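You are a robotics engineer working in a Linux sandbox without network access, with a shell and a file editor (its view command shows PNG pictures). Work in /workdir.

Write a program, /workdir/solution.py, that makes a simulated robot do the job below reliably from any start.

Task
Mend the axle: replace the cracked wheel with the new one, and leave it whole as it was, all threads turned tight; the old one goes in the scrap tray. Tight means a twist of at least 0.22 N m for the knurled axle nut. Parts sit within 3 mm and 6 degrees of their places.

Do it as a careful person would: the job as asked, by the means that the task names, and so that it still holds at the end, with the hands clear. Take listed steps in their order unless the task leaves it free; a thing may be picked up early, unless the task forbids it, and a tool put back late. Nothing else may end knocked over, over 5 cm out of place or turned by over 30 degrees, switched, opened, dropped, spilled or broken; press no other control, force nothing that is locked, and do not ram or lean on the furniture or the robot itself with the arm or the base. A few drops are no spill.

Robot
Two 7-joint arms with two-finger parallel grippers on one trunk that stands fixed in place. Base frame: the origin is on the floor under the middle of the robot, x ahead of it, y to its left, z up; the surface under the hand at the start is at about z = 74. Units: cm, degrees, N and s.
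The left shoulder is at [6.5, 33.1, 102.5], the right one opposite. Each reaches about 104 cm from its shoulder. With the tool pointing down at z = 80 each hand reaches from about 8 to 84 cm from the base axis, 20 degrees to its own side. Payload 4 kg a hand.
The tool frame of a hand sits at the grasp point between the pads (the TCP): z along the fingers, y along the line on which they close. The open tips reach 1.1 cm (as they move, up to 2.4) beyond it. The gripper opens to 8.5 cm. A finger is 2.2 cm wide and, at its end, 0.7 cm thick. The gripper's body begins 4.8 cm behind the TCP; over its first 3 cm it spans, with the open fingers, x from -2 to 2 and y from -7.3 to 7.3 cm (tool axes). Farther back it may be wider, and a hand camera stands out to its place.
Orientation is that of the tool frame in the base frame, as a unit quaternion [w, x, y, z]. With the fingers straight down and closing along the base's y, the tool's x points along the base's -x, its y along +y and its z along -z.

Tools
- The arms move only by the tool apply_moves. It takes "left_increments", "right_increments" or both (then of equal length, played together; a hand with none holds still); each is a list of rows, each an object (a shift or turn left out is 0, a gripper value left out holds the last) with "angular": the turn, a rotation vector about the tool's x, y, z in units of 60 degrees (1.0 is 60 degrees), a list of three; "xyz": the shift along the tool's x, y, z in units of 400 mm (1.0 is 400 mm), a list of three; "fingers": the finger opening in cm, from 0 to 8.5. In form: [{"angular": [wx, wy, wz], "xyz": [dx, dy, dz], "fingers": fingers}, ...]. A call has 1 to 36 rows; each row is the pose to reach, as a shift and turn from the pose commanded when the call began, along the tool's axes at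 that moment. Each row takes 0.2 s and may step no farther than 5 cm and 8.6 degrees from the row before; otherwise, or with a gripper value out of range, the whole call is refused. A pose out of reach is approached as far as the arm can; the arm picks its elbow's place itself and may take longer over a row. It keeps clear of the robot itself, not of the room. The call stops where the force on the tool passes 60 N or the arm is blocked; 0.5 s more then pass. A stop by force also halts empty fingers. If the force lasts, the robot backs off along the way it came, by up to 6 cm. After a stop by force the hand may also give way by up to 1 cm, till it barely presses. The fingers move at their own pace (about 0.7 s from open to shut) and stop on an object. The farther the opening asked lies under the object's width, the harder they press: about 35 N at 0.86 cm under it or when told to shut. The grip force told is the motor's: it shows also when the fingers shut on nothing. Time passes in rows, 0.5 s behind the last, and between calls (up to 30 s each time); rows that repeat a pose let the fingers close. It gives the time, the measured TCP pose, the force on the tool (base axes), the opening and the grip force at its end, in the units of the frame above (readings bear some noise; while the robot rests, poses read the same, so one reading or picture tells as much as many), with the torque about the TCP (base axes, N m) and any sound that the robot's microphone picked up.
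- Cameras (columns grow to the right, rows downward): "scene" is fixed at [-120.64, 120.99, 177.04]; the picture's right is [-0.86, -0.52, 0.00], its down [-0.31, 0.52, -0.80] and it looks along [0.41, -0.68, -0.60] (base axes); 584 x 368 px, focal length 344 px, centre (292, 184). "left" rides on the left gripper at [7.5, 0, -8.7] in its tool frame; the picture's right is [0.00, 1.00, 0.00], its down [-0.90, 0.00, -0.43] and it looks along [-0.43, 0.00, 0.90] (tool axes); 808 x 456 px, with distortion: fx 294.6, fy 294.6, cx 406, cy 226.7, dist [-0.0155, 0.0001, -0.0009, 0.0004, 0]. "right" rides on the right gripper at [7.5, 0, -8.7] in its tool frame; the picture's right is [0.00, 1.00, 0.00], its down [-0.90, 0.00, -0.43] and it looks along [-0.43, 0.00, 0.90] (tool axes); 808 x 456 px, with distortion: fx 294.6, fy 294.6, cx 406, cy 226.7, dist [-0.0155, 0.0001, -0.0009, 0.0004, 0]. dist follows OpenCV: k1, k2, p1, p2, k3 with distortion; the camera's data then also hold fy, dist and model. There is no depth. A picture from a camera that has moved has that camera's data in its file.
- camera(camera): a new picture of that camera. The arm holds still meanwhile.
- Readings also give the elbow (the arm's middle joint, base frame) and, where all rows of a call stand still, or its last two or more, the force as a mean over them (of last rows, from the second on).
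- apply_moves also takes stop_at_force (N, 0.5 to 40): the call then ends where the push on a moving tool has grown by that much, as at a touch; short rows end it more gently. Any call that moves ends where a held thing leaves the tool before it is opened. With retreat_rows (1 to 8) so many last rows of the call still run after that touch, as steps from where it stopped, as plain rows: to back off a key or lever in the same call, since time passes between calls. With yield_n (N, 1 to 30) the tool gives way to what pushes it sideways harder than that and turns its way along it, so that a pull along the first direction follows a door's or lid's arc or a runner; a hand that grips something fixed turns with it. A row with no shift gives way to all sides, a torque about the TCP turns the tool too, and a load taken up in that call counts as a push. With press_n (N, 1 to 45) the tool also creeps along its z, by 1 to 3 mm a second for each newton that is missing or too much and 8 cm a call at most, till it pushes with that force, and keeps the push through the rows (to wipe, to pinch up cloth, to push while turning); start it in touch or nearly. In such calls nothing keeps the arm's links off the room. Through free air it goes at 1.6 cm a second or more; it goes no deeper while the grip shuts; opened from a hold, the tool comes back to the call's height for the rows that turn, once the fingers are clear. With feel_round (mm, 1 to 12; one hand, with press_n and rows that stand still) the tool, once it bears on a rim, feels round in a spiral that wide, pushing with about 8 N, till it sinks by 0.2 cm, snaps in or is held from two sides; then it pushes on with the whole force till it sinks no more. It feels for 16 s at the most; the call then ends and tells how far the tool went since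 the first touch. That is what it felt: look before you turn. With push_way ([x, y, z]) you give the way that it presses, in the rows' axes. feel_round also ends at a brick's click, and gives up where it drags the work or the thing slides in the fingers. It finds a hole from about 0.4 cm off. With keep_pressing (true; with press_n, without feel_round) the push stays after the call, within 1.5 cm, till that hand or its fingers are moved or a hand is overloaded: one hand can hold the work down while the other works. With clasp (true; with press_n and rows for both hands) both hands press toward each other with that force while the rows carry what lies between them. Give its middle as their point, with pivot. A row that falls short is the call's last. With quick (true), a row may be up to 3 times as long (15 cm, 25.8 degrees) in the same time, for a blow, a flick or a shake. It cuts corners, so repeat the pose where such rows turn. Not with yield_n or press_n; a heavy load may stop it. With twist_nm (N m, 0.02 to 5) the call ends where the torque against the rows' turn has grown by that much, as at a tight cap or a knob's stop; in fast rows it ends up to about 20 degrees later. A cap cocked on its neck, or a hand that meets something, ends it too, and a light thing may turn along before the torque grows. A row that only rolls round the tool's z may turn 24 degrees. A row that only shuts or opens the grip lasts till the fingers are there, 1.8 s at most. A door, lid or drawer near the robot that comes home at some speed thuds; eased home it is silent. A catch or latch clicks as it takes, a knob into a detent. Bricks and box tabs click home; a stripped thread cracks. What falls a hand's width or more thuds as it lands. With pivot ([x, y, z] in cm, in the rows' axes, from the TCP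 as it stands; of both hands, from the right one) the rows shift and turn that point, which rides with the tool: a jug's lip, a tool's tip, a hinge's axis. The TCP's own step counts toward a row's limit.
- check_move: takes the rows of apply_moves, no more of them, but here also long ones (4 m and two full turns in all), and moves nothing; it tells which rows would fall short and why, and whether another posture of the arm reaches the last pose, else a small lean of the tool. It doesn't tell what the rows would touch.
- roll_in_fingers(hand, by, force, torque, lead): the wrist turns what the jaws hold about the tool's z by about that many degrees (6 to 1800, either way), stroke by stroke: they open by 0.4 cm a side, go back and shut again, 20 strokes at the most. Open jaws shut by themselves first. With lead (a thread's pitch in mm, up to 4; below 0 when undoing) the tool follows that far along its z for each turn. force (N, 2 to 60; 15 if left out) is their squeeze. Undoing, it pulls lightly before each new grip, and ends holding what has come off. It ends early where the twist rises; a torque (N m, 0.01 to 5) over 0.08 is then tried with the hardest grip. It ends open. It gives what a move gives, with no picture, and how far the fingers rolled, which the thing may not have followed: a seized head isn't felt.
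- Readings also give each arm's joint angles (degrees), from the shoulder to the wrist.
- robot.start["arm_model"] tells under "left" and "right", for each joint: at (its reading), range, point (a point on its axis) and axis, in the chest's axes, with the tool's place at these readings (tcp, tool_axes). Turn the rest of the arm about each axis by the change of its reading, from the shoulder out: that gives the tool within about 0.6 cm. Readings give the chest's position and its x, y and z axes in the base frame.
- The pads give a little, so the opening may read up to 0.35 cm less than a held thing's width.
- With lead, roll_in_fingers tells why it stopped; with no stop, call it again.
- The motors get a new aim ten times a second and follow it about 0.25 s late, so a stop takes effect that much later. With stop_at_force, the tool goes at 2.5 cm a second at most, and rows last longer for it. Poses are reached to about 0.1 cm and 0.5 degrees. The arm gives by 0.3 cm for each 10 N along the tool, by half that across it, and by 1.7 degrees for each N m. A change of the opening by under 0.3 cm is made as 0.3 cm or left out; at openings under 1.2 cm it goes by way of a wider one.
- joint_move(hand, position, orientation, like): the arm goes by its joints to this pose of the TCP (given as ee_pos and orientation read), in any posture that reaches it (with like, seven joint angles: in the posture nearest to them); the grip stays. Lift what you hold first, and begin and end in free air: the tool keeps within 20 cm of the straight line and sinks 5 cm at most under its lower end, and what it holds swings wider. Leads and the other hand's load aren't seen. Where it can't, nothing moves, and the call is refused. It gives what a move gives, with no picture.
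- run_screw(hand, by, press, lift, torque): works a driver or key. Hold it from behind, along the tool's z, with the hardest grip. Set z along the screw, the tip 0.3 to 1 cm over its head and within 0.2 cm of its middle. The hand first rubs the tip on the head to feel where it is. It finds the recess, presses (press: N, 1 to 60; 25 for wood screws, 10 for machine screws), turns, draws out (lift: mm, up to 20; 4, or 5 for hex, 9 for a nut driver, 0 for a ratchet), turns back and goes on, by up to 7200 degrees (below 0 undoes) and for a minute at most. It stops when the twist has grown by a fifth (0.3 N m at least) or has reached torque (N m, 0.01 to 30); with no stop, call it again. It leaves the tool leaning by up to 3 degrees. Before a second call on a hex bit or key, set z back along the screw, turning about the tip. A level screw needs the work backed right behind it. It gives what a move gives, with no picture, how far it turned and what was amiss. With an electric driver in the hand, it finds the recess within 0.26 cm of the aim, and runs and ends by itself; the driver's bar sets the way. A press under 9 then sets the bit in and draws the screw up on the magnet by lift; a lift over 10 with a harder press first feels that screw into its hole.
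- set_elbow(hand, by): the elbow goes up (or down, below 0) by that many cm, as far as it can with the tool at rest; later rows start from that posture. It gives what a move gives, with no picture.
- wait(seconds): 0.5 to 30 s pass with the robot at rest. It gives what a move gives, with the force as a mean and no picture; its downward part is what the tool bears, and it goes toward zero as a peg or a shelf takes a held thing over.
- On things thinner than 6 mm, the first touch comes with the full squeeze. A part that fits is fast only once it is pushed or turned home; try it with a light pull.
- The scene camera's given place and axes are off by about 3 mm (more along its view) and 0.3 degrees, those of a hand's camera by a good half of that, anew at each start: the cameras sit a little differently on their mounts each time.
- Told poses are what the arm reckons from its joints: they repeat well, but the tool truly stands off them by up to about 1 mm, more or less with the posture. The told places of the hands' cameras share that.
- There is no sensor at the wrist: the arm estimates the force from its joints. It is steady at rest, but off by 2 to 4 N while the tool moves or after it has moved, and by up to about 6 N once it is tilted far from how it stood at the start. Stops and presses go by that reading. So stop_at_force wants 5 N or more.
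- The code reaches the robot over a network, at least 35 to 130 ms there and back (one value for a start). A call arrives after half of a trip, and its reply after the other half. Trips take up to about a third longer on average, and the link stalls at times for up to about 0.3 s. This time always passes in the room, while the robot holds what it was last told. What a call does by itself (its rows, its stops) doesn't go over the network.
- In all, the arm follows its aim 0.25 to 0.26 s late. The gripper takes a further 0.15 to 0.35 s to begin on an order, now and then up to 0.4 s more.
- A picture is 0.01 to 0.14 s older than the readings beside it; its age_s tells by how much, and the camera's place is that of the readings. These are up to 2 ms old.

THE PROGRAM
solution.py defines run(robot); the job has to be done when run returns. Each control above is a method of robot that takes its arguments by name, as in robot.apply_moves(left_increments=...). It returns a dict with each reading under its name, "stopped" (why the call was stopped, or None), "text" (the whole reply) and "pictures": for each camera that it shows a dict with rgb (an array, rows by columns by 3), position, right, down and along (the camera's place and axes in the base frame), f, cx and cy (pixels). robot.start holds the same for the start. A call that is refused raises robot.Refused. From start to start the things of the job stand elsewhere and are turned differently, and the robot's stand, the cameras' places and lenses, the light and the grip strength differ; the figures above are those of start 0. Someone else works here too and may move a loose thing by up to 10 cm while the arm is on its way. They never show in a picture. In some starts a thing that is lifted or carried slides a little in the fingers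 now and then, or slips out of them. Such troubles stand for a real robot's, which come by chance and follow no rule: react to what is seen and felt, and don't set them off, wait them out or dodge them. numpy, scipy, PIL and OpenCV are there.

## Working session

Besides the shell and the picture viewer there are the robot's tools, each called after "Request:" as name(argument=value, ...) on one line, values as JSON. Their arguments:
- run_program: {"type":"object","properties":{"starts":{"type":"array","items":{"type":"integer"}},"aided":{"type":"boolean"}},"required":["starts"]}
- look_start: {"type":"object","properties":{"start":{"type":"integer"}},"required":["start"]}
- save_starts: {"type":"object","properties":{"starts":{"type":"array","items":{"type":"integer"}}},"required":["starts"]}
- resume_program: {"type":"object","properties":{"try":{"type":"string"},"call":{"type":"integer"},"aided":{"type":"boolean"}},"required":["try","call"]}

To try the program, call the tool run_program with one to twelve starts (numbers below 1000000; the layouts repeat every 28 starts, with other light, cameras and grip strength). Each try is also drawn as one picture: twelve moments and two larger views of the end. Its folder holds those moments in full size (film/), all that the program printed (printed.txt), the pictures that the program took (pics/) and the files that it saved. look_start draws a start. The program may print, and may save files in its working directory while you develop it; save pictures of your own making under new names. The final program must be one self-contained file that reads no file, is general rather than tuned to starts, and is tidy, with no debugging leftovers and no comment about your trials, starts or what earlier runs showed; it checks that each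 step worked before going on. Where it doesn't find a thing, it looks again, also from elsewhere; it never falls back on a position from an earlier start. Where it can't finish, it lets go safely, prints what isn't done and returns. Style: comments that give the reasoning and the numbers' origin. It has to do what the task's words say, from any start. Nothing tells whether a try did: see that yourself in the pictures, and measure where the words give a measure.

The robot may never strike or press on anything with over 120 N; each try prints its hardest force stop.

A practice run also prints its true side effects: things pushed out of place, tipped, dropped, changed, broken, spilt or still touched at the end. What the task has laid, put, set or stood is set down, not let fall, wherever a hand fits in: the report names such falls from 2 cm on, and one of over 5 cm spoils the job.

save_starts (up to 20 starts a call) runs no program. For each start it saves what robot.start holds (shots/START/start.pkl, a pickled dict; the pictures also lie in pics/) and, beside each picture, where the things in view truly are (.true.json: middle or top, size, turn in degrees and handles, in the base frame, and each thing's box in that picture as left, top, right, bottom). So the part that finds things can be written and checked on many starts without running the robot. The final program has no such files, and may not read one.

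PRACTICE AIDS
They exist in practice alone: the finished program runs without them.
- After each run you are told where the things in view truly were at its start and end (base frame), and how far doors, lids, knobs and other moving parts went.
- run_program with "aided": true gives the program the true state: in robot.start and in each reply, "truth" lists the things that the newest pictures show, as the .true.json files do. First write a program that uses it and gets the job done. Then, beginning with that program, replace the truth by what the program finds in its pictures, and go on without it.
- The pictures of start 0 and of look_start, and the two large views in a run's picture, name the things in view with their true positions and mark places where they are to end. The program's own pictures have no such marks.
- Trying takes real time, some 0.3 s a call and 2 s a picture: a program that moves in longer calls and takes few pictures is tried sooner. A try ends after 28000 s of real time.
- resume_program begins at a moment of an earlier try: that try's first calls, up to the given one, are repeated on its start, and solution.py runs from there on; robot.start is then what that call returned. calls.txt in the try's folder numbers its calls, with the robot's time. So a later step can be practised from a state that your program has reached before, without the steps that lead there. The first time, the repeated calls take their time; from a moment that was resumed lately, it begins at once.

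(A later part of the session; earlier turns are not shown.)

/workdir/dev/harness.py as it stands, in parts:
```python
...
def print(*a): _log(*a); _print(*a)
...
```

```bash
cd /workdir && ls runs/043_start1000 runs/043_start1000/film && ls runs/043_start1000/pics | tail -6 && python3 - <<'EOF'
import glob,cv2,numpy as np
rows=[]
for d in sorted(glob.glob('runs/043_*')):
    p=sorted(x for x in glob.glob(d+'/pics/*.png') if 'scene' not in x)
    print(d,len(p),p[-3:])
EOF
```

```text
runs/043_start1000:
calls.txt
film
film.png
pics
printed.txt
solution.py

runs/043_start1000/film:
00_0s.png
01_28s.png
02_52s.png
03_77s.png
04_111s.png
05_149s.png
06_202s.png
07_252s.png
08_319s.png
09_400s.png
10_498s.png
11_619s.png
238_right.json
238_right.png
246_right.json
246_right.png
299_right.json
299_right.png
runs/043_start1000 38 ['runs/043_start1000/pics/238_right.png', 'runs/043_start1000/pics/246_right.png', 'runs/043_start1000/pics/299_right.png']
runs/043_start1001 41 ['runs/043_start1001/pics/266_right.png', 'runs/043_start1001/pics/271_right.png', 'runs/043_start1001/pics/322_right.png']
runs/043_start1002 36 ['runs/043_start1002/pics/231_left.png', 'runs/043_start1002/pics/238_left.png', 'runs/043_start1002/pics/292_left.png']
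runs/043_start1003 36 ['runs/043_start1003/pics/229_left.png', 'runs/043_start1003/pics/236_left.png', 'runs/043_start1003/pics/312_left.png']
runs/043_start1004 36 ['runs/043_start1004/pics/226_left.png', 'runs/043_start1004/pics/234_left.png', 'runs/043_start1004/pics/289_left.png']
runs/043_start1005 36 ['runs/043_start1005/pics/220_left.png', 'runs/043_start1005/pics/227_left.png', 'runs/043_start1005/pics/281_left.png']
runs/043_start1006 36 ['runs/043_start1006/pics/230_right.png', 'runs/043_start1006/pics/236_right.png', 'runs/043_start1006/pics/292_right.png']
runs/043_start1007 38 ['runs/043_start1007/pics/245_left.png', 'runs/043_start1007/pics/253_left.png', 'runs/043_start1007/pics/306_left.png']
runs/043_start1008 40 ['runs/043_start1008/pics/253_left.png', 'runs/043_start1008/pics/259_left.png', 'runs/043_start1008/pics/314_left.png']
runs/043_start1009 41 ['runs/043_start1009/pics/254_left.png', 'runs/043_start1009/pics/260_left.png', 'runs/043_start1009/pics/315_left.png']
runs/043_start1010 50 ['runs/043_start1010/pics/294_right.png', 'runs/043_start1010/pics/299_right.png', 'runs/043_start1010/pics/353_right.png']
runs/043_start1011 41 ['runs/043_start1011/pics/272_right.png', 'runs/043_start1011/pics/277_right.png', 'runs/043_start1011/pics/331_right.png']
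```

View /workdir/runs/043_start1011/film.png

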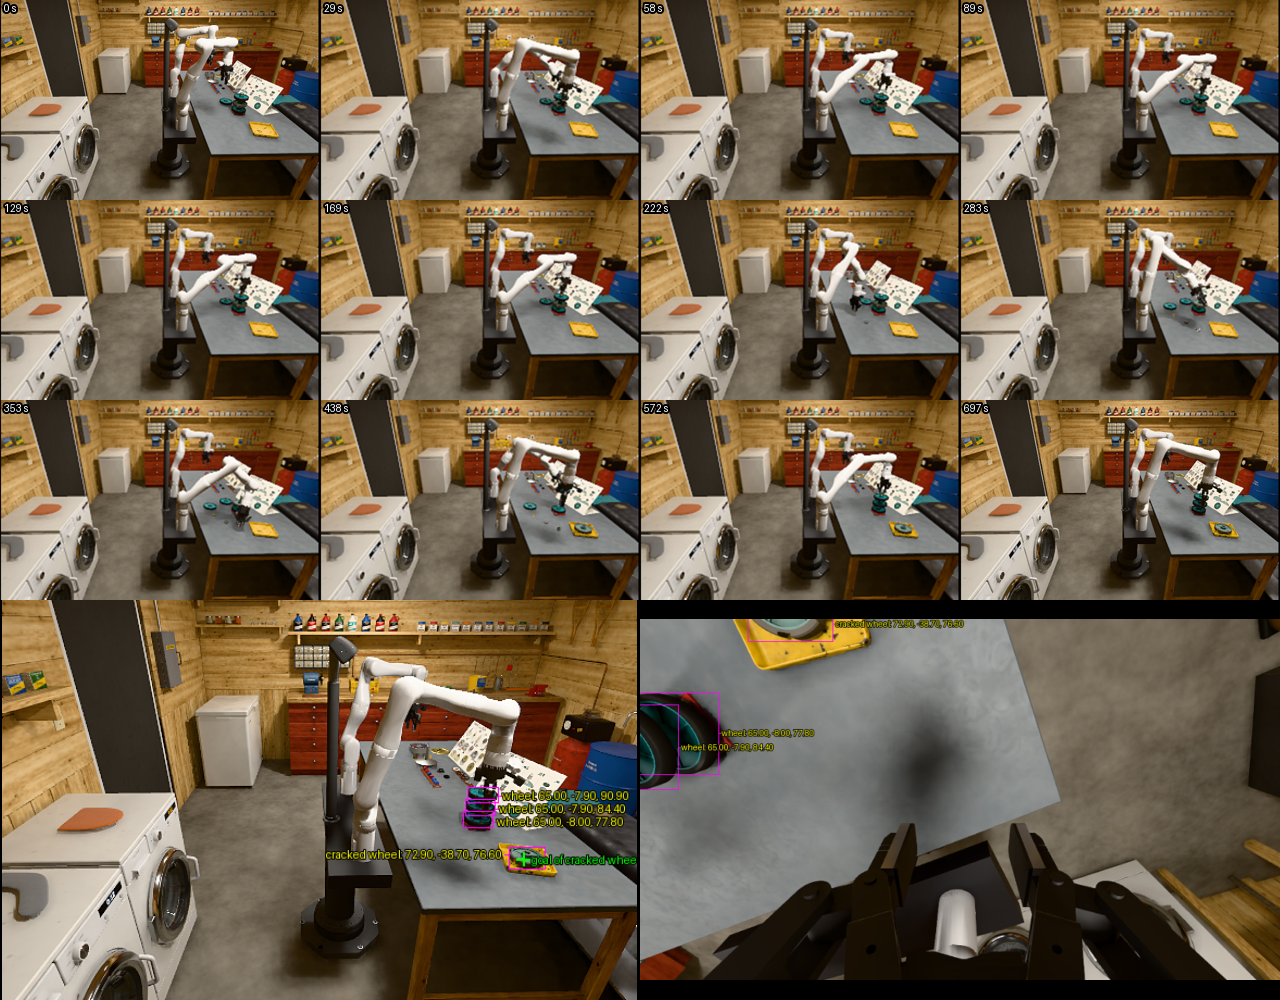

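```bash
cd /workdir && cat > dev/ends.py <<'EOF'
import glob,cv2,numpy as np,sys
tiles=[]
for d in sorted(glob.glob('runs/%s_*'%sys.argv[1])):
    p=sorted(x for x in glob.glob(d+'/pics/*.png') if 'scene' not in x)[-1]
    im=cv2.imread(p)[110:330,296:516]
    im=cv2.resize(im,None,fx=1.4,fy=1.4,interpolation=cv2.INTER_CUBIC)
    cv2.putText(im,d[-4:],(5,20),0,0.7,(0,255,255),2); tiles.append(im)
while len(tiles)%4: tiles.append(tiles[0]*0)
cv2.imwrite('/tmp/ends_%s.png'%sys.argv[1],np.vstack([np.hstack(tiles[i:i+4]) for i in range(0,len(tiles),4)]))
EOF
python3 dev/ends.py 043
```

```text
(no output)
```

View /tmp/ends_043.png

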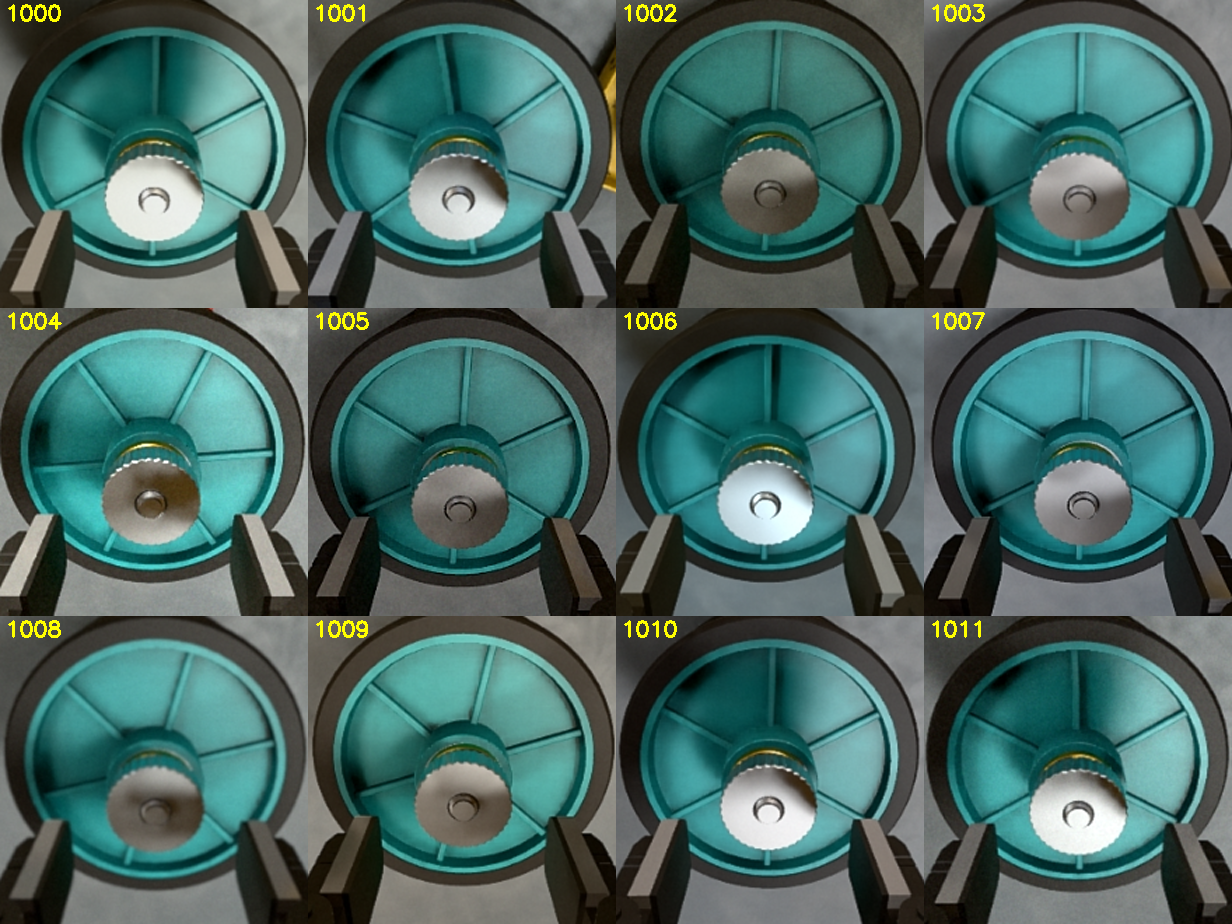

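Request:
run_program(starts=[1012,1013,1014,1015,1016,1017,1018,1019,1020,1021,1022,1023], aided=false)

```text
start 1012: the program ran to its end; ended at 594 s after 250 calls; force stops 0; side effects: none; picture: runs/044_start1012/film.png
truly, at the start (base frame, cm): wheel middle [60.0, 7.0, 77.8], turned -90.0 degrees; wheel middle [47.9, 26.7, 76.2], turned 66.0 degrees; wheel middle [60.0, 7.0, 91.0], turned -90.0 degrees; brass axle washer middle [60.0, 7.0, 93.4], turned -90.0 degrees; knurled axle nut middle [60.0, 7.0, 94.5], turned -90.0 degrees; cracked wheel middle [60.0, 7.0, 84.4], turned -90.0 degrees; scrap tray top [65.2, -27.3, 74.4], turned -115.0 degrees; scrap tray middle [65.2, -27.3, 75.4], turned -115.0 degrees
truly, at the end (base frame, cm): wheel middle [60.0, 7.0, 77.8], turned -90.0 degrees; axle spacer middle [60.0, 7.0, 81.1], turned -90.0 degrees; wheel middle [60.0, 7.0, 84.4], turned 31.0 degrees; wheel middle [60.0, 7.0, 90.9], turned -91.0 degrees; brass axle washer middle [60.0, 6.9, 93.4], turned -92.0 degrees; knurled axle nut middle [60.0, 7.0, 94.4], turned -162.0 degrees; cracked wheel middle [65.3, -27.3, 76.6], turned -121.0 degrees; scrap tray top [65.2, -27.3, 74.4], turned -115.0 degrees; blue clutch puck middle [55.5, 55.5, 75.9], turned -180.0 degrees; blue clutch puck middle [55.5, 60.3, 75.9], turned -180.0 degrees; red clutch puck middle [55.5, 65.1, 75.9], turned -180.0 degrees; blue clutch puck middle [55.5, 69.9, 75.9], turned -180.0 degrees; red clutch puck middle [55.5, 74.7, 75.9], turned -180.0 degrees; knurled clutch nut middle [66.0, 68.0, 74.8], turned -90.0 degrees; red clutch puck middle [55.5, 79.5, 75.9], turned -180.0 degrees
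nut: twist 0.44 N m
The axle is mended.

start 1013: the program ran to its end; ended at 600 s after 246 calls; force stops 0; side effects: none; picture: runs/044_start1013/film.png
truly, at the start (base frame, cm): wheel middle [60.0, 7.0, 77.8], turned -90.0 degrees; wheel middle [58.9, 31.5, 76.2], turned -142.0 degrees; wheel middle [60.0, 7.0, 91.0], turned -90.0 degrees; brass axle washer middle [60.0, 7.0, 93.4], turned -90.0 degrees; knurled axle nut middle [60.0, 7.0, 94.5], turned -90.0 degrees; cracked wheel middle [60.0, 7.0, 84.4], turned -90.0 degrees; scrap tray top [82.3, -16.7, 74.4], turned -125.0 degrees
truly, at the end (base frame, cm): wheel middle [60.0, 7.0, 77.8], turned -90.0 degrees; axle spacer middle [60.0, 7.0, 81.1], turned -90.0 degrees; wheel middle [60.0, 7.0, 84.4], turned -168.0 degrees; wheel middle [60.0, 7.0, 90.9], turned -91.0 degrees; brass axle washer middle [60.0, 7.0, 93.4], turned -91.0 degrees; knurled axle nut middle [60.0, 7.0, 94.4], turned -160.0 degrees; cracked wheel middle [82.4, -16.8, 76.6], turned -114.0 degrees; scrap tray top [82.3, -16.7, 74.4], turned -125.0 degrees; blue clutch puck middle [55.5, 55.5, 75.9], turned -180.0 degrees; blue clutch puck middle [55.5, 60.3, 75.9], turned -180.0 degrees; red clutch puck middle [55.5, 65.1, 75.9], turned -180.0 degrees; blue clutch puck middle [55.5, 69.9, 75.9], turned -180.0 degrees; red clutch puck middle [55.5, 74.7, 75.9], turned -180.0 degrees; knurled clutch nut middle [66.0, 68.0, 74.8], turned -90.0 degrees; red clutch puck middle [55.5, 79.5, 75.9], turned -180.0 degrees
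nut: twist 0.47 N m
The axle is mended.

start 1014: the program ran to its end; ended at 629 s after 264 calls; force stops 0; side effects: none; picture: runs/044_start1014/film.png
truly, at the start (base frame, cm): wheel middle [60.0, -3.0, 77.8], turned -90.0 degrees; wheel middle [62.6, 29.0, 76.2], turned 174.0 degrees; wheel middle [60.0, -3.0, 91.0], turned -90.0 degrees; brass axle washer middle [60.0, -3.0, 93.4], turned -90.0 degrees; knurled axle nut middle [60.0, -3.0, 94.5], turned -90.0 degrees; cracked wheel middle [60.0, -3.0, 84.4], turned -90.0 degrees; scrap tray top [68.4, -34.2, 74.4], turned -99.0 degrees
truly, at the end (base frame, cm): wheel middle [60.0, -3.0, 77.8], turned -90.0 degrees; wheel middle [60.0, -3.0, 84.4], turned 143.0 degrees; axle spacer middle [60.1, -3.0, 87.7], turned -92.0 degrees; wheel middle [60.0, -3.0, 90.9], turned -92.0 degrees; knurled axle nut middle [60.0, -3.0, 94.4], turned -140.0 degrees; cracked wheel middle [68.7, -34.1, 76.6], turned -120.0 degrees; scrap tray top [68.4, -34.2, 74.4], turned -99.0 degrees; blue clutch puck middle [55.5, 50.3, 75.9], turned -180.0 degrees; blue clutch puck middle [55.5, 45.5, 75.9], turned -180.0 degrees; stepped steel collar middle [66.0, 69.0, 74.9], turned -90.0 degrees; scrap tray middle [68.4, -34.2, 75.4], turned -99.0 degrees
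nut: it slipped out of the fingers
nut: twist 0.42 N m
The axle is mended.

start 1015: the program ran to its end; ended at 618 s after 250 calls; force stops 0; side effects: none; picture: runs/044_start1015/film.png
truly, at the start (base frame, cm): wheel middle [65.0, 12.0, 77.8], turned -90.0 degrees; wheel middle [69.7, 29.0, 76.2], turned 154.0 degrees; wheel middle [65.0, 12.0, 91.0], turned -90.0 degrees; brass axle washer middle [65.0, 12.0, 93.4], turned -90.0 degrees; knurled axle nut middle [65.0, 12.0, 94.5], turned -90.0 degrees; cracked wheel middle [65.0, 12.0, 84.4], turned -90.0 degrees; scrap tray top [82.6, -21.1, 74.4], turned -90.0 degrees
truly, at the end (base frame, cm): wheel middle [65.0, 12.0, 77.8], turned -90.0 degrees; wheel middle [65.0, 11.9, 84.4], turned 137.0 degrees; wheel middle [65.0, 12.0, 90.9], turned -91.0 degrees; brass axle washer middle [65.0, 11.9, 93.4], turned -91.0 degrees; knurled axle nut middle [65.0, 12.0, 94.4], turned -161.0 degrees; cracked wheel middle [82.7, -21.0, 76.6], turned -118.0 degrees; blue clutch puck middle [60.5, 60.5, 75.9], turned -180.0 degrees; blue clutch puck middle [60.5, 65.3, 75.9], turned -180.0 degrees; red clutch puck middle [60.5, 70.1, 75.9], turned -180.0 degrees; blue clutch puck middle [60.5, 74.9, 75.9], turned -180.0 degrees
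nut: twist 0.37 N m
The axle is mended.

start 1016: the program ran to its end; ended at 613 s after 250 calls; force stops 0; side effects: none; picture: runs/044_start1016/film.png
truly, at the start (base frame, cm): wheel middle [65.0, 2.0, 77.8], turned -90.0 degrees; wheel middle [62.2, 21.2, 76.2], turned -54.0 degrees; wheel middle [65.0, 2.0, 91.0], turned -90.0 degrees; brass axle washer middle [65.0, 2.0, 93.4], turned -90.0 degrees; knurled axle nut middle [65.0, 2.0, 94.5], turned -90.0 degrees; cracked wheel middle [65.0, 2.0, 84.4], turned -90.0 degrees; scrap tray top [67.7, -16.1, 74.4], turned -91.0 degrees
truly, at the end (base frame, cm): wheel middle [65.0, 2.0, 77.8], turned -90.0 degrees; wheel middle [65.0, 2.0, 84.4], turned -71.0 degrees; wheel middle [65.0, 2.0, 90.9], turned -91.0 degrees; brass axle washer middle [65.0, 2.1, 93.4], turned -91.0 degrees; knurled axle nut middle [65.0, 2.0, 94.4], turned -168.0 degrees; cracked wheel middle [67.8, -16.1, 76.6], turned -105.0 degrees; scrap tray top [67.7, -16.1, 74.4], turned -91.0 degrees; blue clutch puck middle [60.5, 50.5, 75.9], turned -180.0 degrees; blue clutch puck middle [60.5, 55.3, 75.9], turned -180.0 degrees; red clutch puck middle [60.5, 60.1, 75.9], turned -180.0 degrees; blue clutch puck middle [60.5, 64.9, 75.9], turned -180.0 degrees; red clutch puck middle [60.5, 69.7, 75.9], turned -180.0 degrees; red clutch puck middle [60.5, 74.5, 75.9], turned -180.0 degrees; knurled clutch nut middle [71.0, 63.0, 74.8], turned -90.0 degrees
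nut: twist 0.47 N m
The axle is mended.

start 1017: the program ran to its end; ended at 588 s after 252 calls; force stops 0; side effects: none; picture: runs/044_start1017/film.png
truly, at the start (base frame, cm): wheel middle [60.0, -13.0, 77.8], turned -90.0 degrees; wheel middle [63.6, 9.4, 76.2], turned 158.0 degrees; wheel middle [60.0, -13.0, 91.0], turned -90.0 degrees; brass axle washer middle [60.0, -13.0, 93.4], turned -90.0 degrees; knurled axle nut middle [60.0, -13.0, 94.5], turned -90.0 degrees; cracked wheel middle [60.0, -13.0, 84.4], turned -90.0 degrees; scrap tray top [67.2, -38.8, 74.4], turned -120.0 degrees
truly, at the end (base frame, cm): wheel middle [60.0, -13.0, 77.8], turned -90.0 degrees; wheel middle [60.0, -13.0, 84.4], turned 139.0 degrees; axle spacer middle [60.1, -13.0, 87.7], turned -91.0 degrees; wheel middle [60.0, -12.9, 90.9], turned -92.0 degrees; cracked wheel middle [67.4, -38.6, 76.6], turned -115.0 degrees; scrap tray top [67.2, -38.8, 74.4], turned -120.0 degrees; stepped steel collar middle [66.0, 59.0, 74.9], turned -90.0 degrees; scrap tray middle [67.2, -38.8, 75.4], turned -120.0 degrees
nut: twist 0.50 N m
The axle is mended.

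start 1018: the program ran to its end; ended at 604 s after 257 calls; force stops 0; side effects: none; picture: runs/044_start1018/film.png
truly, at the start (base frame, cm): wheel middle [60.0, -3.0, 77.8], turned -90.0 degrees; wheel middle [60.2, 16.1, 76.2], turned -12.0 degrees; wheel middle [60.0, -3.0, 91.0], turned -90.0 degrees; brass axle washer middle [60.0, -3.0, 93.4], turned -90.0 degrees; knurled axle nut middle [60.0, -3.0, 94.5], turned -90.0 degrees; cracked wheel middle [60.0, -3.0, 84.4], turned -90.0 degrees; scrap tray top [82.9, -20.7, 74.4], turned -117.0 degrees
truly, at the end (base frame, cm): wheel middle [60.0, -3.0, 77.8], turned -90.0 degrees; wheel middle [60.0, -2.9, 84.4], turned -30.0 degrees; wheel middle [60.0, -2.9, 90.9], turned -93.0 degrees; cracked wheel middle [83.4, -20.4, 76.6], turned -110.0 degrees; scrap tray top [82.9, -20.7, 74.4], turned -117.0 degrees; blue clutch puck middle [55.5, 50.3, 75.9], turned -180.0 degrees; red clutch puck middle [55.5, 55.1, 75.9], turned -180.0 degrees; blue clutch puck middle [55.5, 45.5, 75.9], turned -180.0 degrees; blue clutch puck middle [55.5, 59.9, 75.9], turned -180.0 degrees; red clutch puck middle [55.5, 64.7, 75.9], turned -180.0 degrees; red clutch puck middle [55.5, 69.5, 75.9], turned -180.0 degrees; knurled clutch nut middle [66.0, 58.0, 74.8], turned -90.0 degrees; stepped steel collar middle [66.0, 69.0, 74.9], turned -90.0 degrees
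nut: twist 0.40 N m
The axle is mended.

start 1019: the program ran to its end; ended at 621 s after 261 calls; force stops 0; side effects: none; picture: runs/044_start1019/film.png
truly, at the start (base frame, cm): wheel middle [60.0, -13.0, 77.8], turned -90.0 degrees; wheel middle [64.9, 15.5, 76.2], turned 171.0 degrees; wheel middle [60.0, -13.0, 91.0], turned -90.0 degrees; brass axle washer middle [60.0, -13.0, 93.4], turned -90.0 degrees; knurled axle nut middle [60.0, -13.0, 94.5], turned -90.0 degrees; cracked wheel middle [60.0, -13.0, 84.4], turned -90.0 degrees; scrap tray top [82.7, -30.2, 74.4], turned -109.0 degrees; blue clutch puck middle [55.5, 35.5, 75.9], turned -180.0 degrees
truly, at the end (base frame, cm): wheel middle [60.0, -13.0, 77.8], turned -90.0 degrees; wheel middle [60.0, -13.0, 84.4], turned 146.0 degrees; axle spacer middle [60.0, -13.0, 87.7], turned -91.0 degrees; wheel middle [60.0, -13.0, 90.9], turned -92.0 degrees; knurled axle nut middle [60.0, -13.0, 94.4], turned -165.0 degrees; cracked wheel middle [82.7, -30.2, 76.6], turned -108.0 degrees; scrap tray top [82.7, -30.2, 74.4], turned -109.0 degrees; stepped steel collar middle [66.0, 59.0, 74.9], turned -90.0 degrees
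new wheel: it slipped out of the fingers
nut: twist 0.52 N m
The axle is mended.

start 1020: the program ran to its end; ended at 619 s after 248 calls; force stops 0; side effects: none; picture: runs/044_start1020/film.png
truly, at the start (base frame, cm): wheel middle [65.0, 2.0, 77.8], turned -90.0 degrees; wheel middle [60.3, 26.5, 76.2], turned 89.0 degrees; wheel middle [65.0, 2.0, 91.0], turned -90.0 degrees; knurled axle nut middle [65.0, 2.0, 94.5], turned -90.0 degrees; cracked wheel middle [65.0, 2.0, 84.4], turned -90.0 degrees; scrap tray top [75.7, -19.6, 74.4], turned -85.0 degrees
truly, at the end (base frame, cm): wheel middle [65.0, 2.0, 77.8], turned -90.0 degrees; wheel middle [65.0, 2.0, 84.4], turned 68.0 degrees; wheel middle [65.0, 2.1, 90.9], turned -92.0 degrees; brass axle washer middle [65.0, 2.0, 93.4], turned -91.0 degrees; knurled axle nut middle [65.0, 2.0, 94.4], turned -159.0 degrees; cracked wheel middle [75.9, -19.8, 76.6], turned -110.0 degrees; scrap tray top [75.7, -19.6, 74.4], turned -85.0 degrees; blue clutch puck middle [60.5, 50.5, 75.9], turned -180.0 degrees; blue clutch puck middle [60.5, 55.3, 75.9], turned -180.0 degrees; red clutch puck middle [60.5, 60.1, 75.9], turned -180.0 degrees; blue clutch puck middle [60.5, 64.9, 75.9], turned -180.0 degrees; red clutch puck middle [60.5, 69.7, 75.9], turned -180.0 degrees; red clutch puck middle [60.5, 74.5, 75.9], turned -180.0 degrees; knurled clutch nut middle [71.0, 63.0, 74.8], turned -90.0 degrees
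nut: twist 0.62 N m
The axle is mended.

start 1021: the program ran to its end; ended at 598 s after 248 calls; force stops 0; side effects: none; picture: runs/044_start1021/film.png
truly, at the start (base frame, cm): wheel middle [65.0, 12.0, 77.8], turned -90.0 degrees; wheel middle [62.5, 31.2, 76.2], turned -85.0 degrees; wheel middle [65.0, 12.0, 91.0], turned -90.0 degrees; brass axle washer middle [65.0, 12.0, 93.4], turned -90.0 degrees; knurled axle nut middle [65.0, 12.0, 94.5], turned -90.0 degrees; cracked wheel middle [65.0, 12.0, 84.4], turned -90.0 degrees; scrap tray top [79.0, -13.2, 74.4], turned -91.0 degrees
truly, at the end (base frame, cm): wheel middle [65.0, 12.0, 77.8], turned -90.0 degrees; wheel middle [64.9, 12.0, 84.4], turned -104.0 degrees; wheel middle [65.0, 12.0, 90.9], turned -91.0 degrees; brass axle washer middle [65.0, 11.9, 93.4], turned -92.0 degrees; knurled axle nut middle [65.0, 12.0, 94.4], turned -158.0 degrees; cracked wheel middle [78.9, -13.2, 76.6], turned -112.0 degrees; blue clutch puck middle [60.5, 60.5, 75.9], turned -180.0 degrees; blue clutch puck middle [60.5, 65.3, 75.9], turned -180.0 degrees; red clutch puck middle [60.5, 70.1, 75.9], turned -180.0 degrees; blue clutch puck middle [60.5, 74.9, 75.9], turned -180.0 degrees
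nut: twist 0.62 N m
The axle is mended.

start 1022: the program ran to its end; ended at 600 s after 246 calls; force stops 0; side effects: none; picture: runs/044_start1022/film.png
truly, at the start (base frame, cm): wheel middle [60.0, 7.0, 77.8], turned -90.0 degrees; wheel middle [62.6, 27.2, 76.2], turned 73.0 degrees; wheel middle [60.0, 7.0, 91.0], turned -90.0 degrees; brass axle washer middle [60.0, 7.0, 93.4], turned -90.0 degrees; knurled axle nut middle [60.0, 7.0, 94.5], turned -90.0 degrees; cracked wheel middle [60.0, 7.0, 84.4], turned -90.0 degrees; scrap tray top [84.3, -16.9, 74.4], turned -124.0 degrees
truly, at the end (base frame, cm): wheel middle [60.0, 7.0, 77.8], turned -90.0 degrees; axle spacer middle [60.0, 7.0, 81.1], turned -90.0 degrees; wheel middle [60.0, 7.0, 84.4], turned 52.0 degrees; wheel middle [60.0, 7.0, 90.9], turned -91.0 degrees; brass axle washer middle [60.1, 7.0, 93.4], turned -92.0 degrees; knurled axle nut middle [60.0, 7.0, 94.4], turned -166.0 degrees; cracked wheel middle [84.6, -16.8, 76.6], turned -113.0 degrees; scrap tray top [84.3, -16.9, 74.4], turned -124.0 degrees; blue clutch puck middle [55.5, 55.5, 75.9], turned -180.0 degrees; blue clutch puck middle [55.5, 60.3, 75.9], turned -180.0 degrees; red clutch puck middle [55.5, 65.1, 75.9], turned -180.0 degrees; blue clutch puck middle [55.5, 69.9, 75.9], turned -180.0 degrees; red clutch puck middle [55.5, 74.7, 75.9], turned -180.0 degrees; knurled clutch nut middle [66.0, 68.0, 74.8], turned -90.0 degrees; red clutch puck middle [55.5, 79.5, 75.9], turned -180.0 degrees
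nut: twist 0.47 N m
The axle is mended.

start 1023: the program ran to its end; ended at 621 s after 272 calls; force stops 0; side effects: none; picture: runs/044_start1023/film.png
truly, at the start (base frame, cm): wheel middle [60.0, -3.0, 77.8], turned -90.0 degrees; wheel middle [68.4, 14.5, 76.2], turned -143.0 degrees; wheel middle [60.0, -3.0, 91.0], turned -90.0 degrees; brass axle washer middle [60.0, -3.0, 93.4], turned -90.0 degrees; knurled axle nut middle [60.0, -3.0, 94.5], turned -90.0 degrees; cracked wheel middle [60.0, -3.0, 84.4], turned -90.0 degrees; scrap tray top [61.3, -32.3, 74.4], turned -114.0 degrees; scrap tray middle [61.3, -32.3, 75.4], turned -114.0 degrees
truly, at the end (base frame, cm): wheel middle [60.0, -3.0, 77.8], turned -90.0 degrees; wheel middle [59.9, -3.0, 84.4], turned -161.0 degrees; wheel middle [60.0, -3.0, 90.9], turned -92.0 degrees; cracked wheel middle [61.5, -32.3, 76.6], turned -118.0 degrees; scrap tray top [61.3, -32.3, 74.4], turned -114.0 degrees; blue clutch puck middle [55.5, 50.3, 75.9], turned -180.0 degrees; red clutch puck middle [55.5, 55.1, 75.9], turned -180.0 degrees; blue clutch puck middle [55.5, 45.5, 75.9], turned -180.0 degrees; blue clutch puck middle [55.5, 59.9, 75.9], turned -180.0 degrees; red clutch puck middle [55.5, 64.7, 75.9], turned -180.0 degrees; red clutch puck middle [55.5, 69.5, 75.9], turned -180.0 degrees; knurled clutch nut middle [66.0, 58.0, 74.8], turned -90.0 degrees; scrap tray middle [61.3, -32.3, 75.4], turned -114.0 degrees; stepped steel collar middle [66.0, 69.0, 74.9], turned -90.0 degrees
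nut: twist 0.51 N m
The axle is mended.
```

```bash
cd /workdir && python3 dev/ends.py 044; md5sum solution.py old/final_v1.py; cat runs/04[34]_*/printed.txt | sed -E 's/twist [0-9.]+/twist/' | sort | uniq -c
```

```text
a0fe02886c90ff95e320ec040181f465  solution.py
a0fe02886c90ff95e320ec040181f465  old/final_v1.py
     24 The axle is mended.
      1 middle wheel: it slipped out of the fingers
      1 new wheel: it slipped out of the fingers
      1 new wheel: the fingers missed it
      4 nut: it slipped out of the fingers
     25 nut: twist N m
      1 top wheel: it slipped out of the fingers
      1 upper spacer: it slipped out of the fingers
```

View /tmp/ends_044.png

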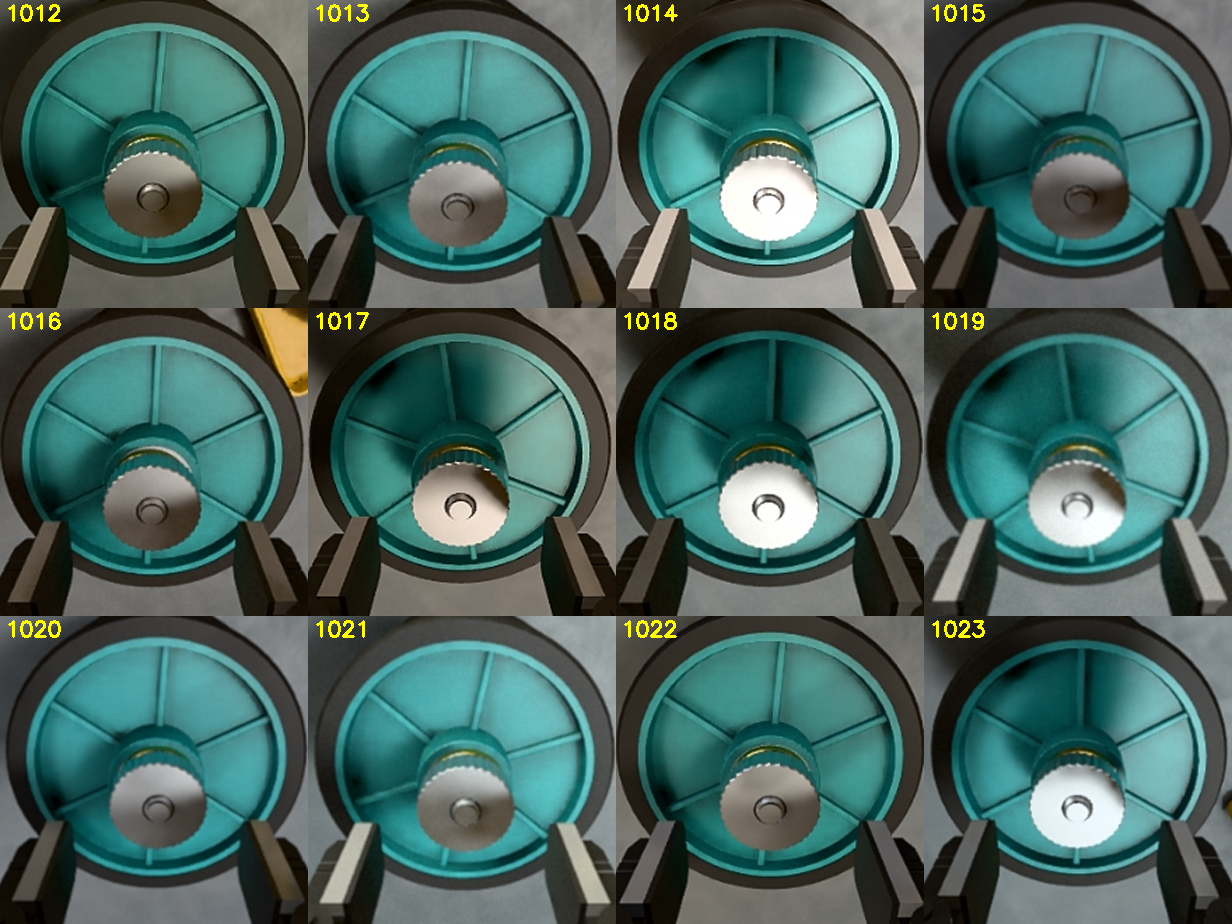

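Request:
run_program(starts=[1024,1025,1026,1027], aided=false)

```text
start 1024: the program ran to its end; ended at 601 s after 250 calls; force stops 0; side effects: none; picture: runs/045_start1024/film.png
truly, at the start (base frame, cm): wheel middle [60.0, 17.0, 77.8], turned -90.0 degrees; wheel middle [57.0, 32.4, 76.2], turned 177.0 degrees; wheel middle [60.0, 17.0, 91.0], turned -90.0 degrees; brass axle washer middle [60.0, 17.0, 93.4], turned -90.0 degrees; knurled axle nut middle [60.0, 17.0, 94.5], turned -90.0 degrees; cracked wheel middle [60.0, 17.0, 84.4], turned -90.0 degrees; scrap tray top [84.3, -11.2, 74.4], turned -51.0 degrees
truly, at the end (base frame, cm): wheel middle [60.0, 17.0, 77.8], turned -90.0 degrees; wheel middle [59.9, 17.0, 84.4], turned 160.0 degrees; wheel middle [60.0, 17.1, 90.9], turned -96.0 degrees; brass axle washer middle [60.0, 17.0, 93.4], turned -91.0 degrees; knurled axle nut middle [60.0, 17.0, 94.4], turned -152.0 degrees; cracked wheel middle [84.6, -11.2, 76.6], turned -114.0 degrees; scrap tray top [84.3, -11.2, 74.4], turned -51.0 degrees; blue clutch puck middle [55.5, 65.5, 75.9], turned -180.0 degrees; blue clutch puck middle [55.5, 70.3, 75.9], turned -180.0 degrees; red clutch puck middle [55.5, 75.1, 75.9], turned -180.0 degrees; blue clutch puck middle [55.5, 79.9, 75.9], turned -180.0 degrees
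nut: twist 0.37 N m
The axle is mended.

start 1025: the program ran to its end; ended at 609 s after 247 calls; force stops 0; side effects: none; picture: runs/045_start1025/film.png
truly, at the start (base frame, cm): wheel middle [65.0, 2.0, 77.8], turned -90.0 degrees; wheel middle [74.2, 22.3, 76.2], turned 62.0 degrees; wheel middle [65.0, 2.0, 91.0], turned -90.0 degrees; knurled axle nut middle [65.0, 2.0, 94.5], turned -90.0 degrees; cracked wheel middle [65.0, 2.0, 84.4], turned -90.0 degrees; scrap tray top [77.2, -24.0, 74.4], turned -81.0 degrees
truly, at the end (base frame, cm): wheel middle [65.0, 2.0, 77.8], turned -90.0 degrees; wheel middle [65.0, 2.1, 84.4], turned 42.0 degrees; wheel middle [65.0, 2.1, 90.9], turned -91.0 degrees; brass axle washer middle [65.0, 2.1, 93.4], turned -91.0 degrees; knurled axle nut middle [65.0, 2.0, 94.4], turned -163.0 degrees; cracked wheel middle [77.4, -23.9, 76.6], turned -113.0 degrees; blue clutch puck middle [60.5, 50.5, 75.9], turned -180.0 degrees; blue clutch puck middle [60.5, 55.3, 75.9], turned -180.0 degrees; red clutch puck middle [60.5, 60.1, 75.9], turned -180.0 degrees; blue clutch puck middle [60.5, 64.9, 75.9], turned -180.0 degrees; red clutch puck middle [60.5, 69.7, 75.9], turned -180.0 degrees; red clutch puck middle [60.5, 74.5, 75.9], turned -180.0 degrees; knurled clutch nut middle [71.0, 63.0, 74.8], turned -90.0 degrees
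nut: twist 0.36 N m
The axle is mended.

start 1026: the program ran to its end; ended at 821 s after 345 calls; force stops 0; side effects: none; picture: runs/045_start1026/film.png
truly, at the start (base frame, cm): wheel middle [65.0, -8.0, 77.8], turned -90.0 degrees; wheel middle [55.9, 9.8, 76.2], turned 33.0 degrees; wheel middle [65.0, -8.0, 91.0], turned -90.0 degrees; brass axle washer middle [65.0, -8.0, 93.4], turned -90.0 degrees; knurled axle nut middle [65.0, -8.0, 94.5], turned -90.0 degrees; cracked wheel middle [65.0, -8.0, 84.4], turned -90.0 degrees; scrap tray top [66.8, -28.7, 74.4], turned -104.0 degrees
truly, at the end (base frame, cm): wheel middle [65.0, -8.0, 77.8], turned -90.0 degrees; wheel middle [65.0, -7.9, 84.4], turned 21.0 degrees; axle spacer middle [65.1, -8.0, 87.7], turned -149.0 degrees; wheel middle [64.9, -8.0, 90.9], turned -93.0 degrees; brass axle washer middle [65.1, -8.0, 93.4], turned -80.0 degrees; knurled axle nut middle [65.0, -8.0, 94.4], turned 96.0 degrees; cracked wheel middle [66.9, -28.8, 76.6], turned -111.0 degrees; scrap tray top [66.8, -28.7, 74.4], turned -104.0 degrees; red clutch puck middle [60.5, 50.1, 75.9], turned -180.0 degrees; blue clutch puck middle [60.5, 54.9, 75.9], turned -180.0 degrees; blue clutch puck middle [60.5, 45.3, 75.9], turned -180.0 degrees; red clutch puck middle [60.5, 59.7, 75.9], turned -180.0 degrees; blue clutch puck middle [60.5, 40.5, 75.9], turned -180.0 degrees; red clutch puck middle [60.5, 64.5, 75.9], turned -180.0 degrees
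nut: it slipped out of the fingers
washer: it slipped out of the fingers
top wheel: it slipped out of the fingers
upper spacer: it slipped out of the fingers
nut: twist 0.46 N m
The axle is mended.

start 1027: the program ran to its end; ended at 589 s after 247 calls; force stops 0; side effects: none; picture: runs/045_start1027/film.png
truly, at the start (base frame, cm): wheel middle [60.0, 7.0, 77.8], turned -90.0 degrees; wheel middle [72.9, 26.4, 76.2], turned 87.0 degrees; wheel middle [60.0, 7.0, 91.0], turned -90.0 degrees; brass axle washer middle [60.0, 7.0, 93.4], turned -90.0 degrees; knurled axle nut middle [60.0, 7.0, 94.5], turned -90.0 degrees; cracked wheel middle [60.0, 7.0, 84.4], turned -90.0 degrees; scrap tray top [67.5, -20.6, 74.4], turned -94.0 degrees
truly, at the end (base frame, cm): wheel middle [60.0, 7.0, 77.8], turned -90.0 degrees; axle spacer middle [60.0, 7.0, 81.1], turned -90.0 degrees; wheel middle [60.0, 6.9, 84.4], turned 66.0 degrees; wheel middle [60.0, 7.0, 90.9], turned -91.0 degrees; brass axle washer middle [60.0, 6.9, 93.4], turned -91.0 degrees; knurled axle nut middle [60.0, 7.0, 94.4], turned -163.0 degrees; cracked wheel middle [67.6, -20.7, 76.6], turned -115.0 degrees; scrap tray top [67.5, -20.6, 74.4], turned -94.0 degrees; blue clutch puck middle [55.5, 55.5, 75.9], turned -180.0 degrees; blue clutch puck middle [55.5, 60.3, 75.9], turned -180.0 degrees; red clutch puck middle [55.5, 65.1, 75.9], turned -180.0 degrees; blue clutch puck middle [55.5, 69.9, 75.9], turned -180.0 degrees; red clutch puck middle [55.5, 74.7, 75.9], turned -180.0 degrees; knurled clutch nut middle [66.0, 68.0, 74.8], turned -90.0 degrees; red clutch puck middle [55.5, 79.5, 75.9], turned -180.0 degrees
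nut: twist 0.41 N m
The axle is mended.
```

```bash
cd /workdir && python3 dev/ends.py 045; md5sum solution.py runs/045_start1027/solution.py; echo slips $(cat runs/04[345]_*/printed.txt | grep -c slipped) in $(grep -l slipped runs/04[345]_*/printed.txt | wc -l) tries; for d in runs/04[345]_*; do grep twist $d/printed.txt | tail -1; done | sort | sed -n '1p;$p'
```

```text
a0fe02886c90ff95e320ec040181f465  solution.py
a0fe02886c90ff95e320ec040181f465  runs/045_start1027/solution.py
slips 12 in 8 tries
nut: twist 0.34 N m
nut: twist 0.71 N m
```

View /tmp/ends_045.png

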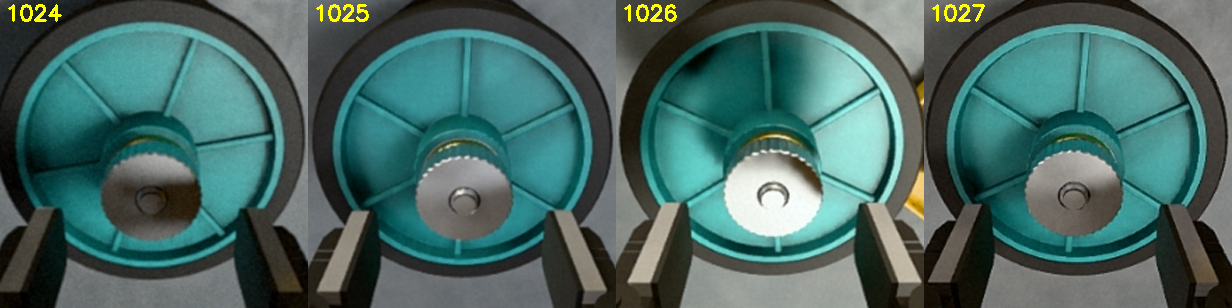

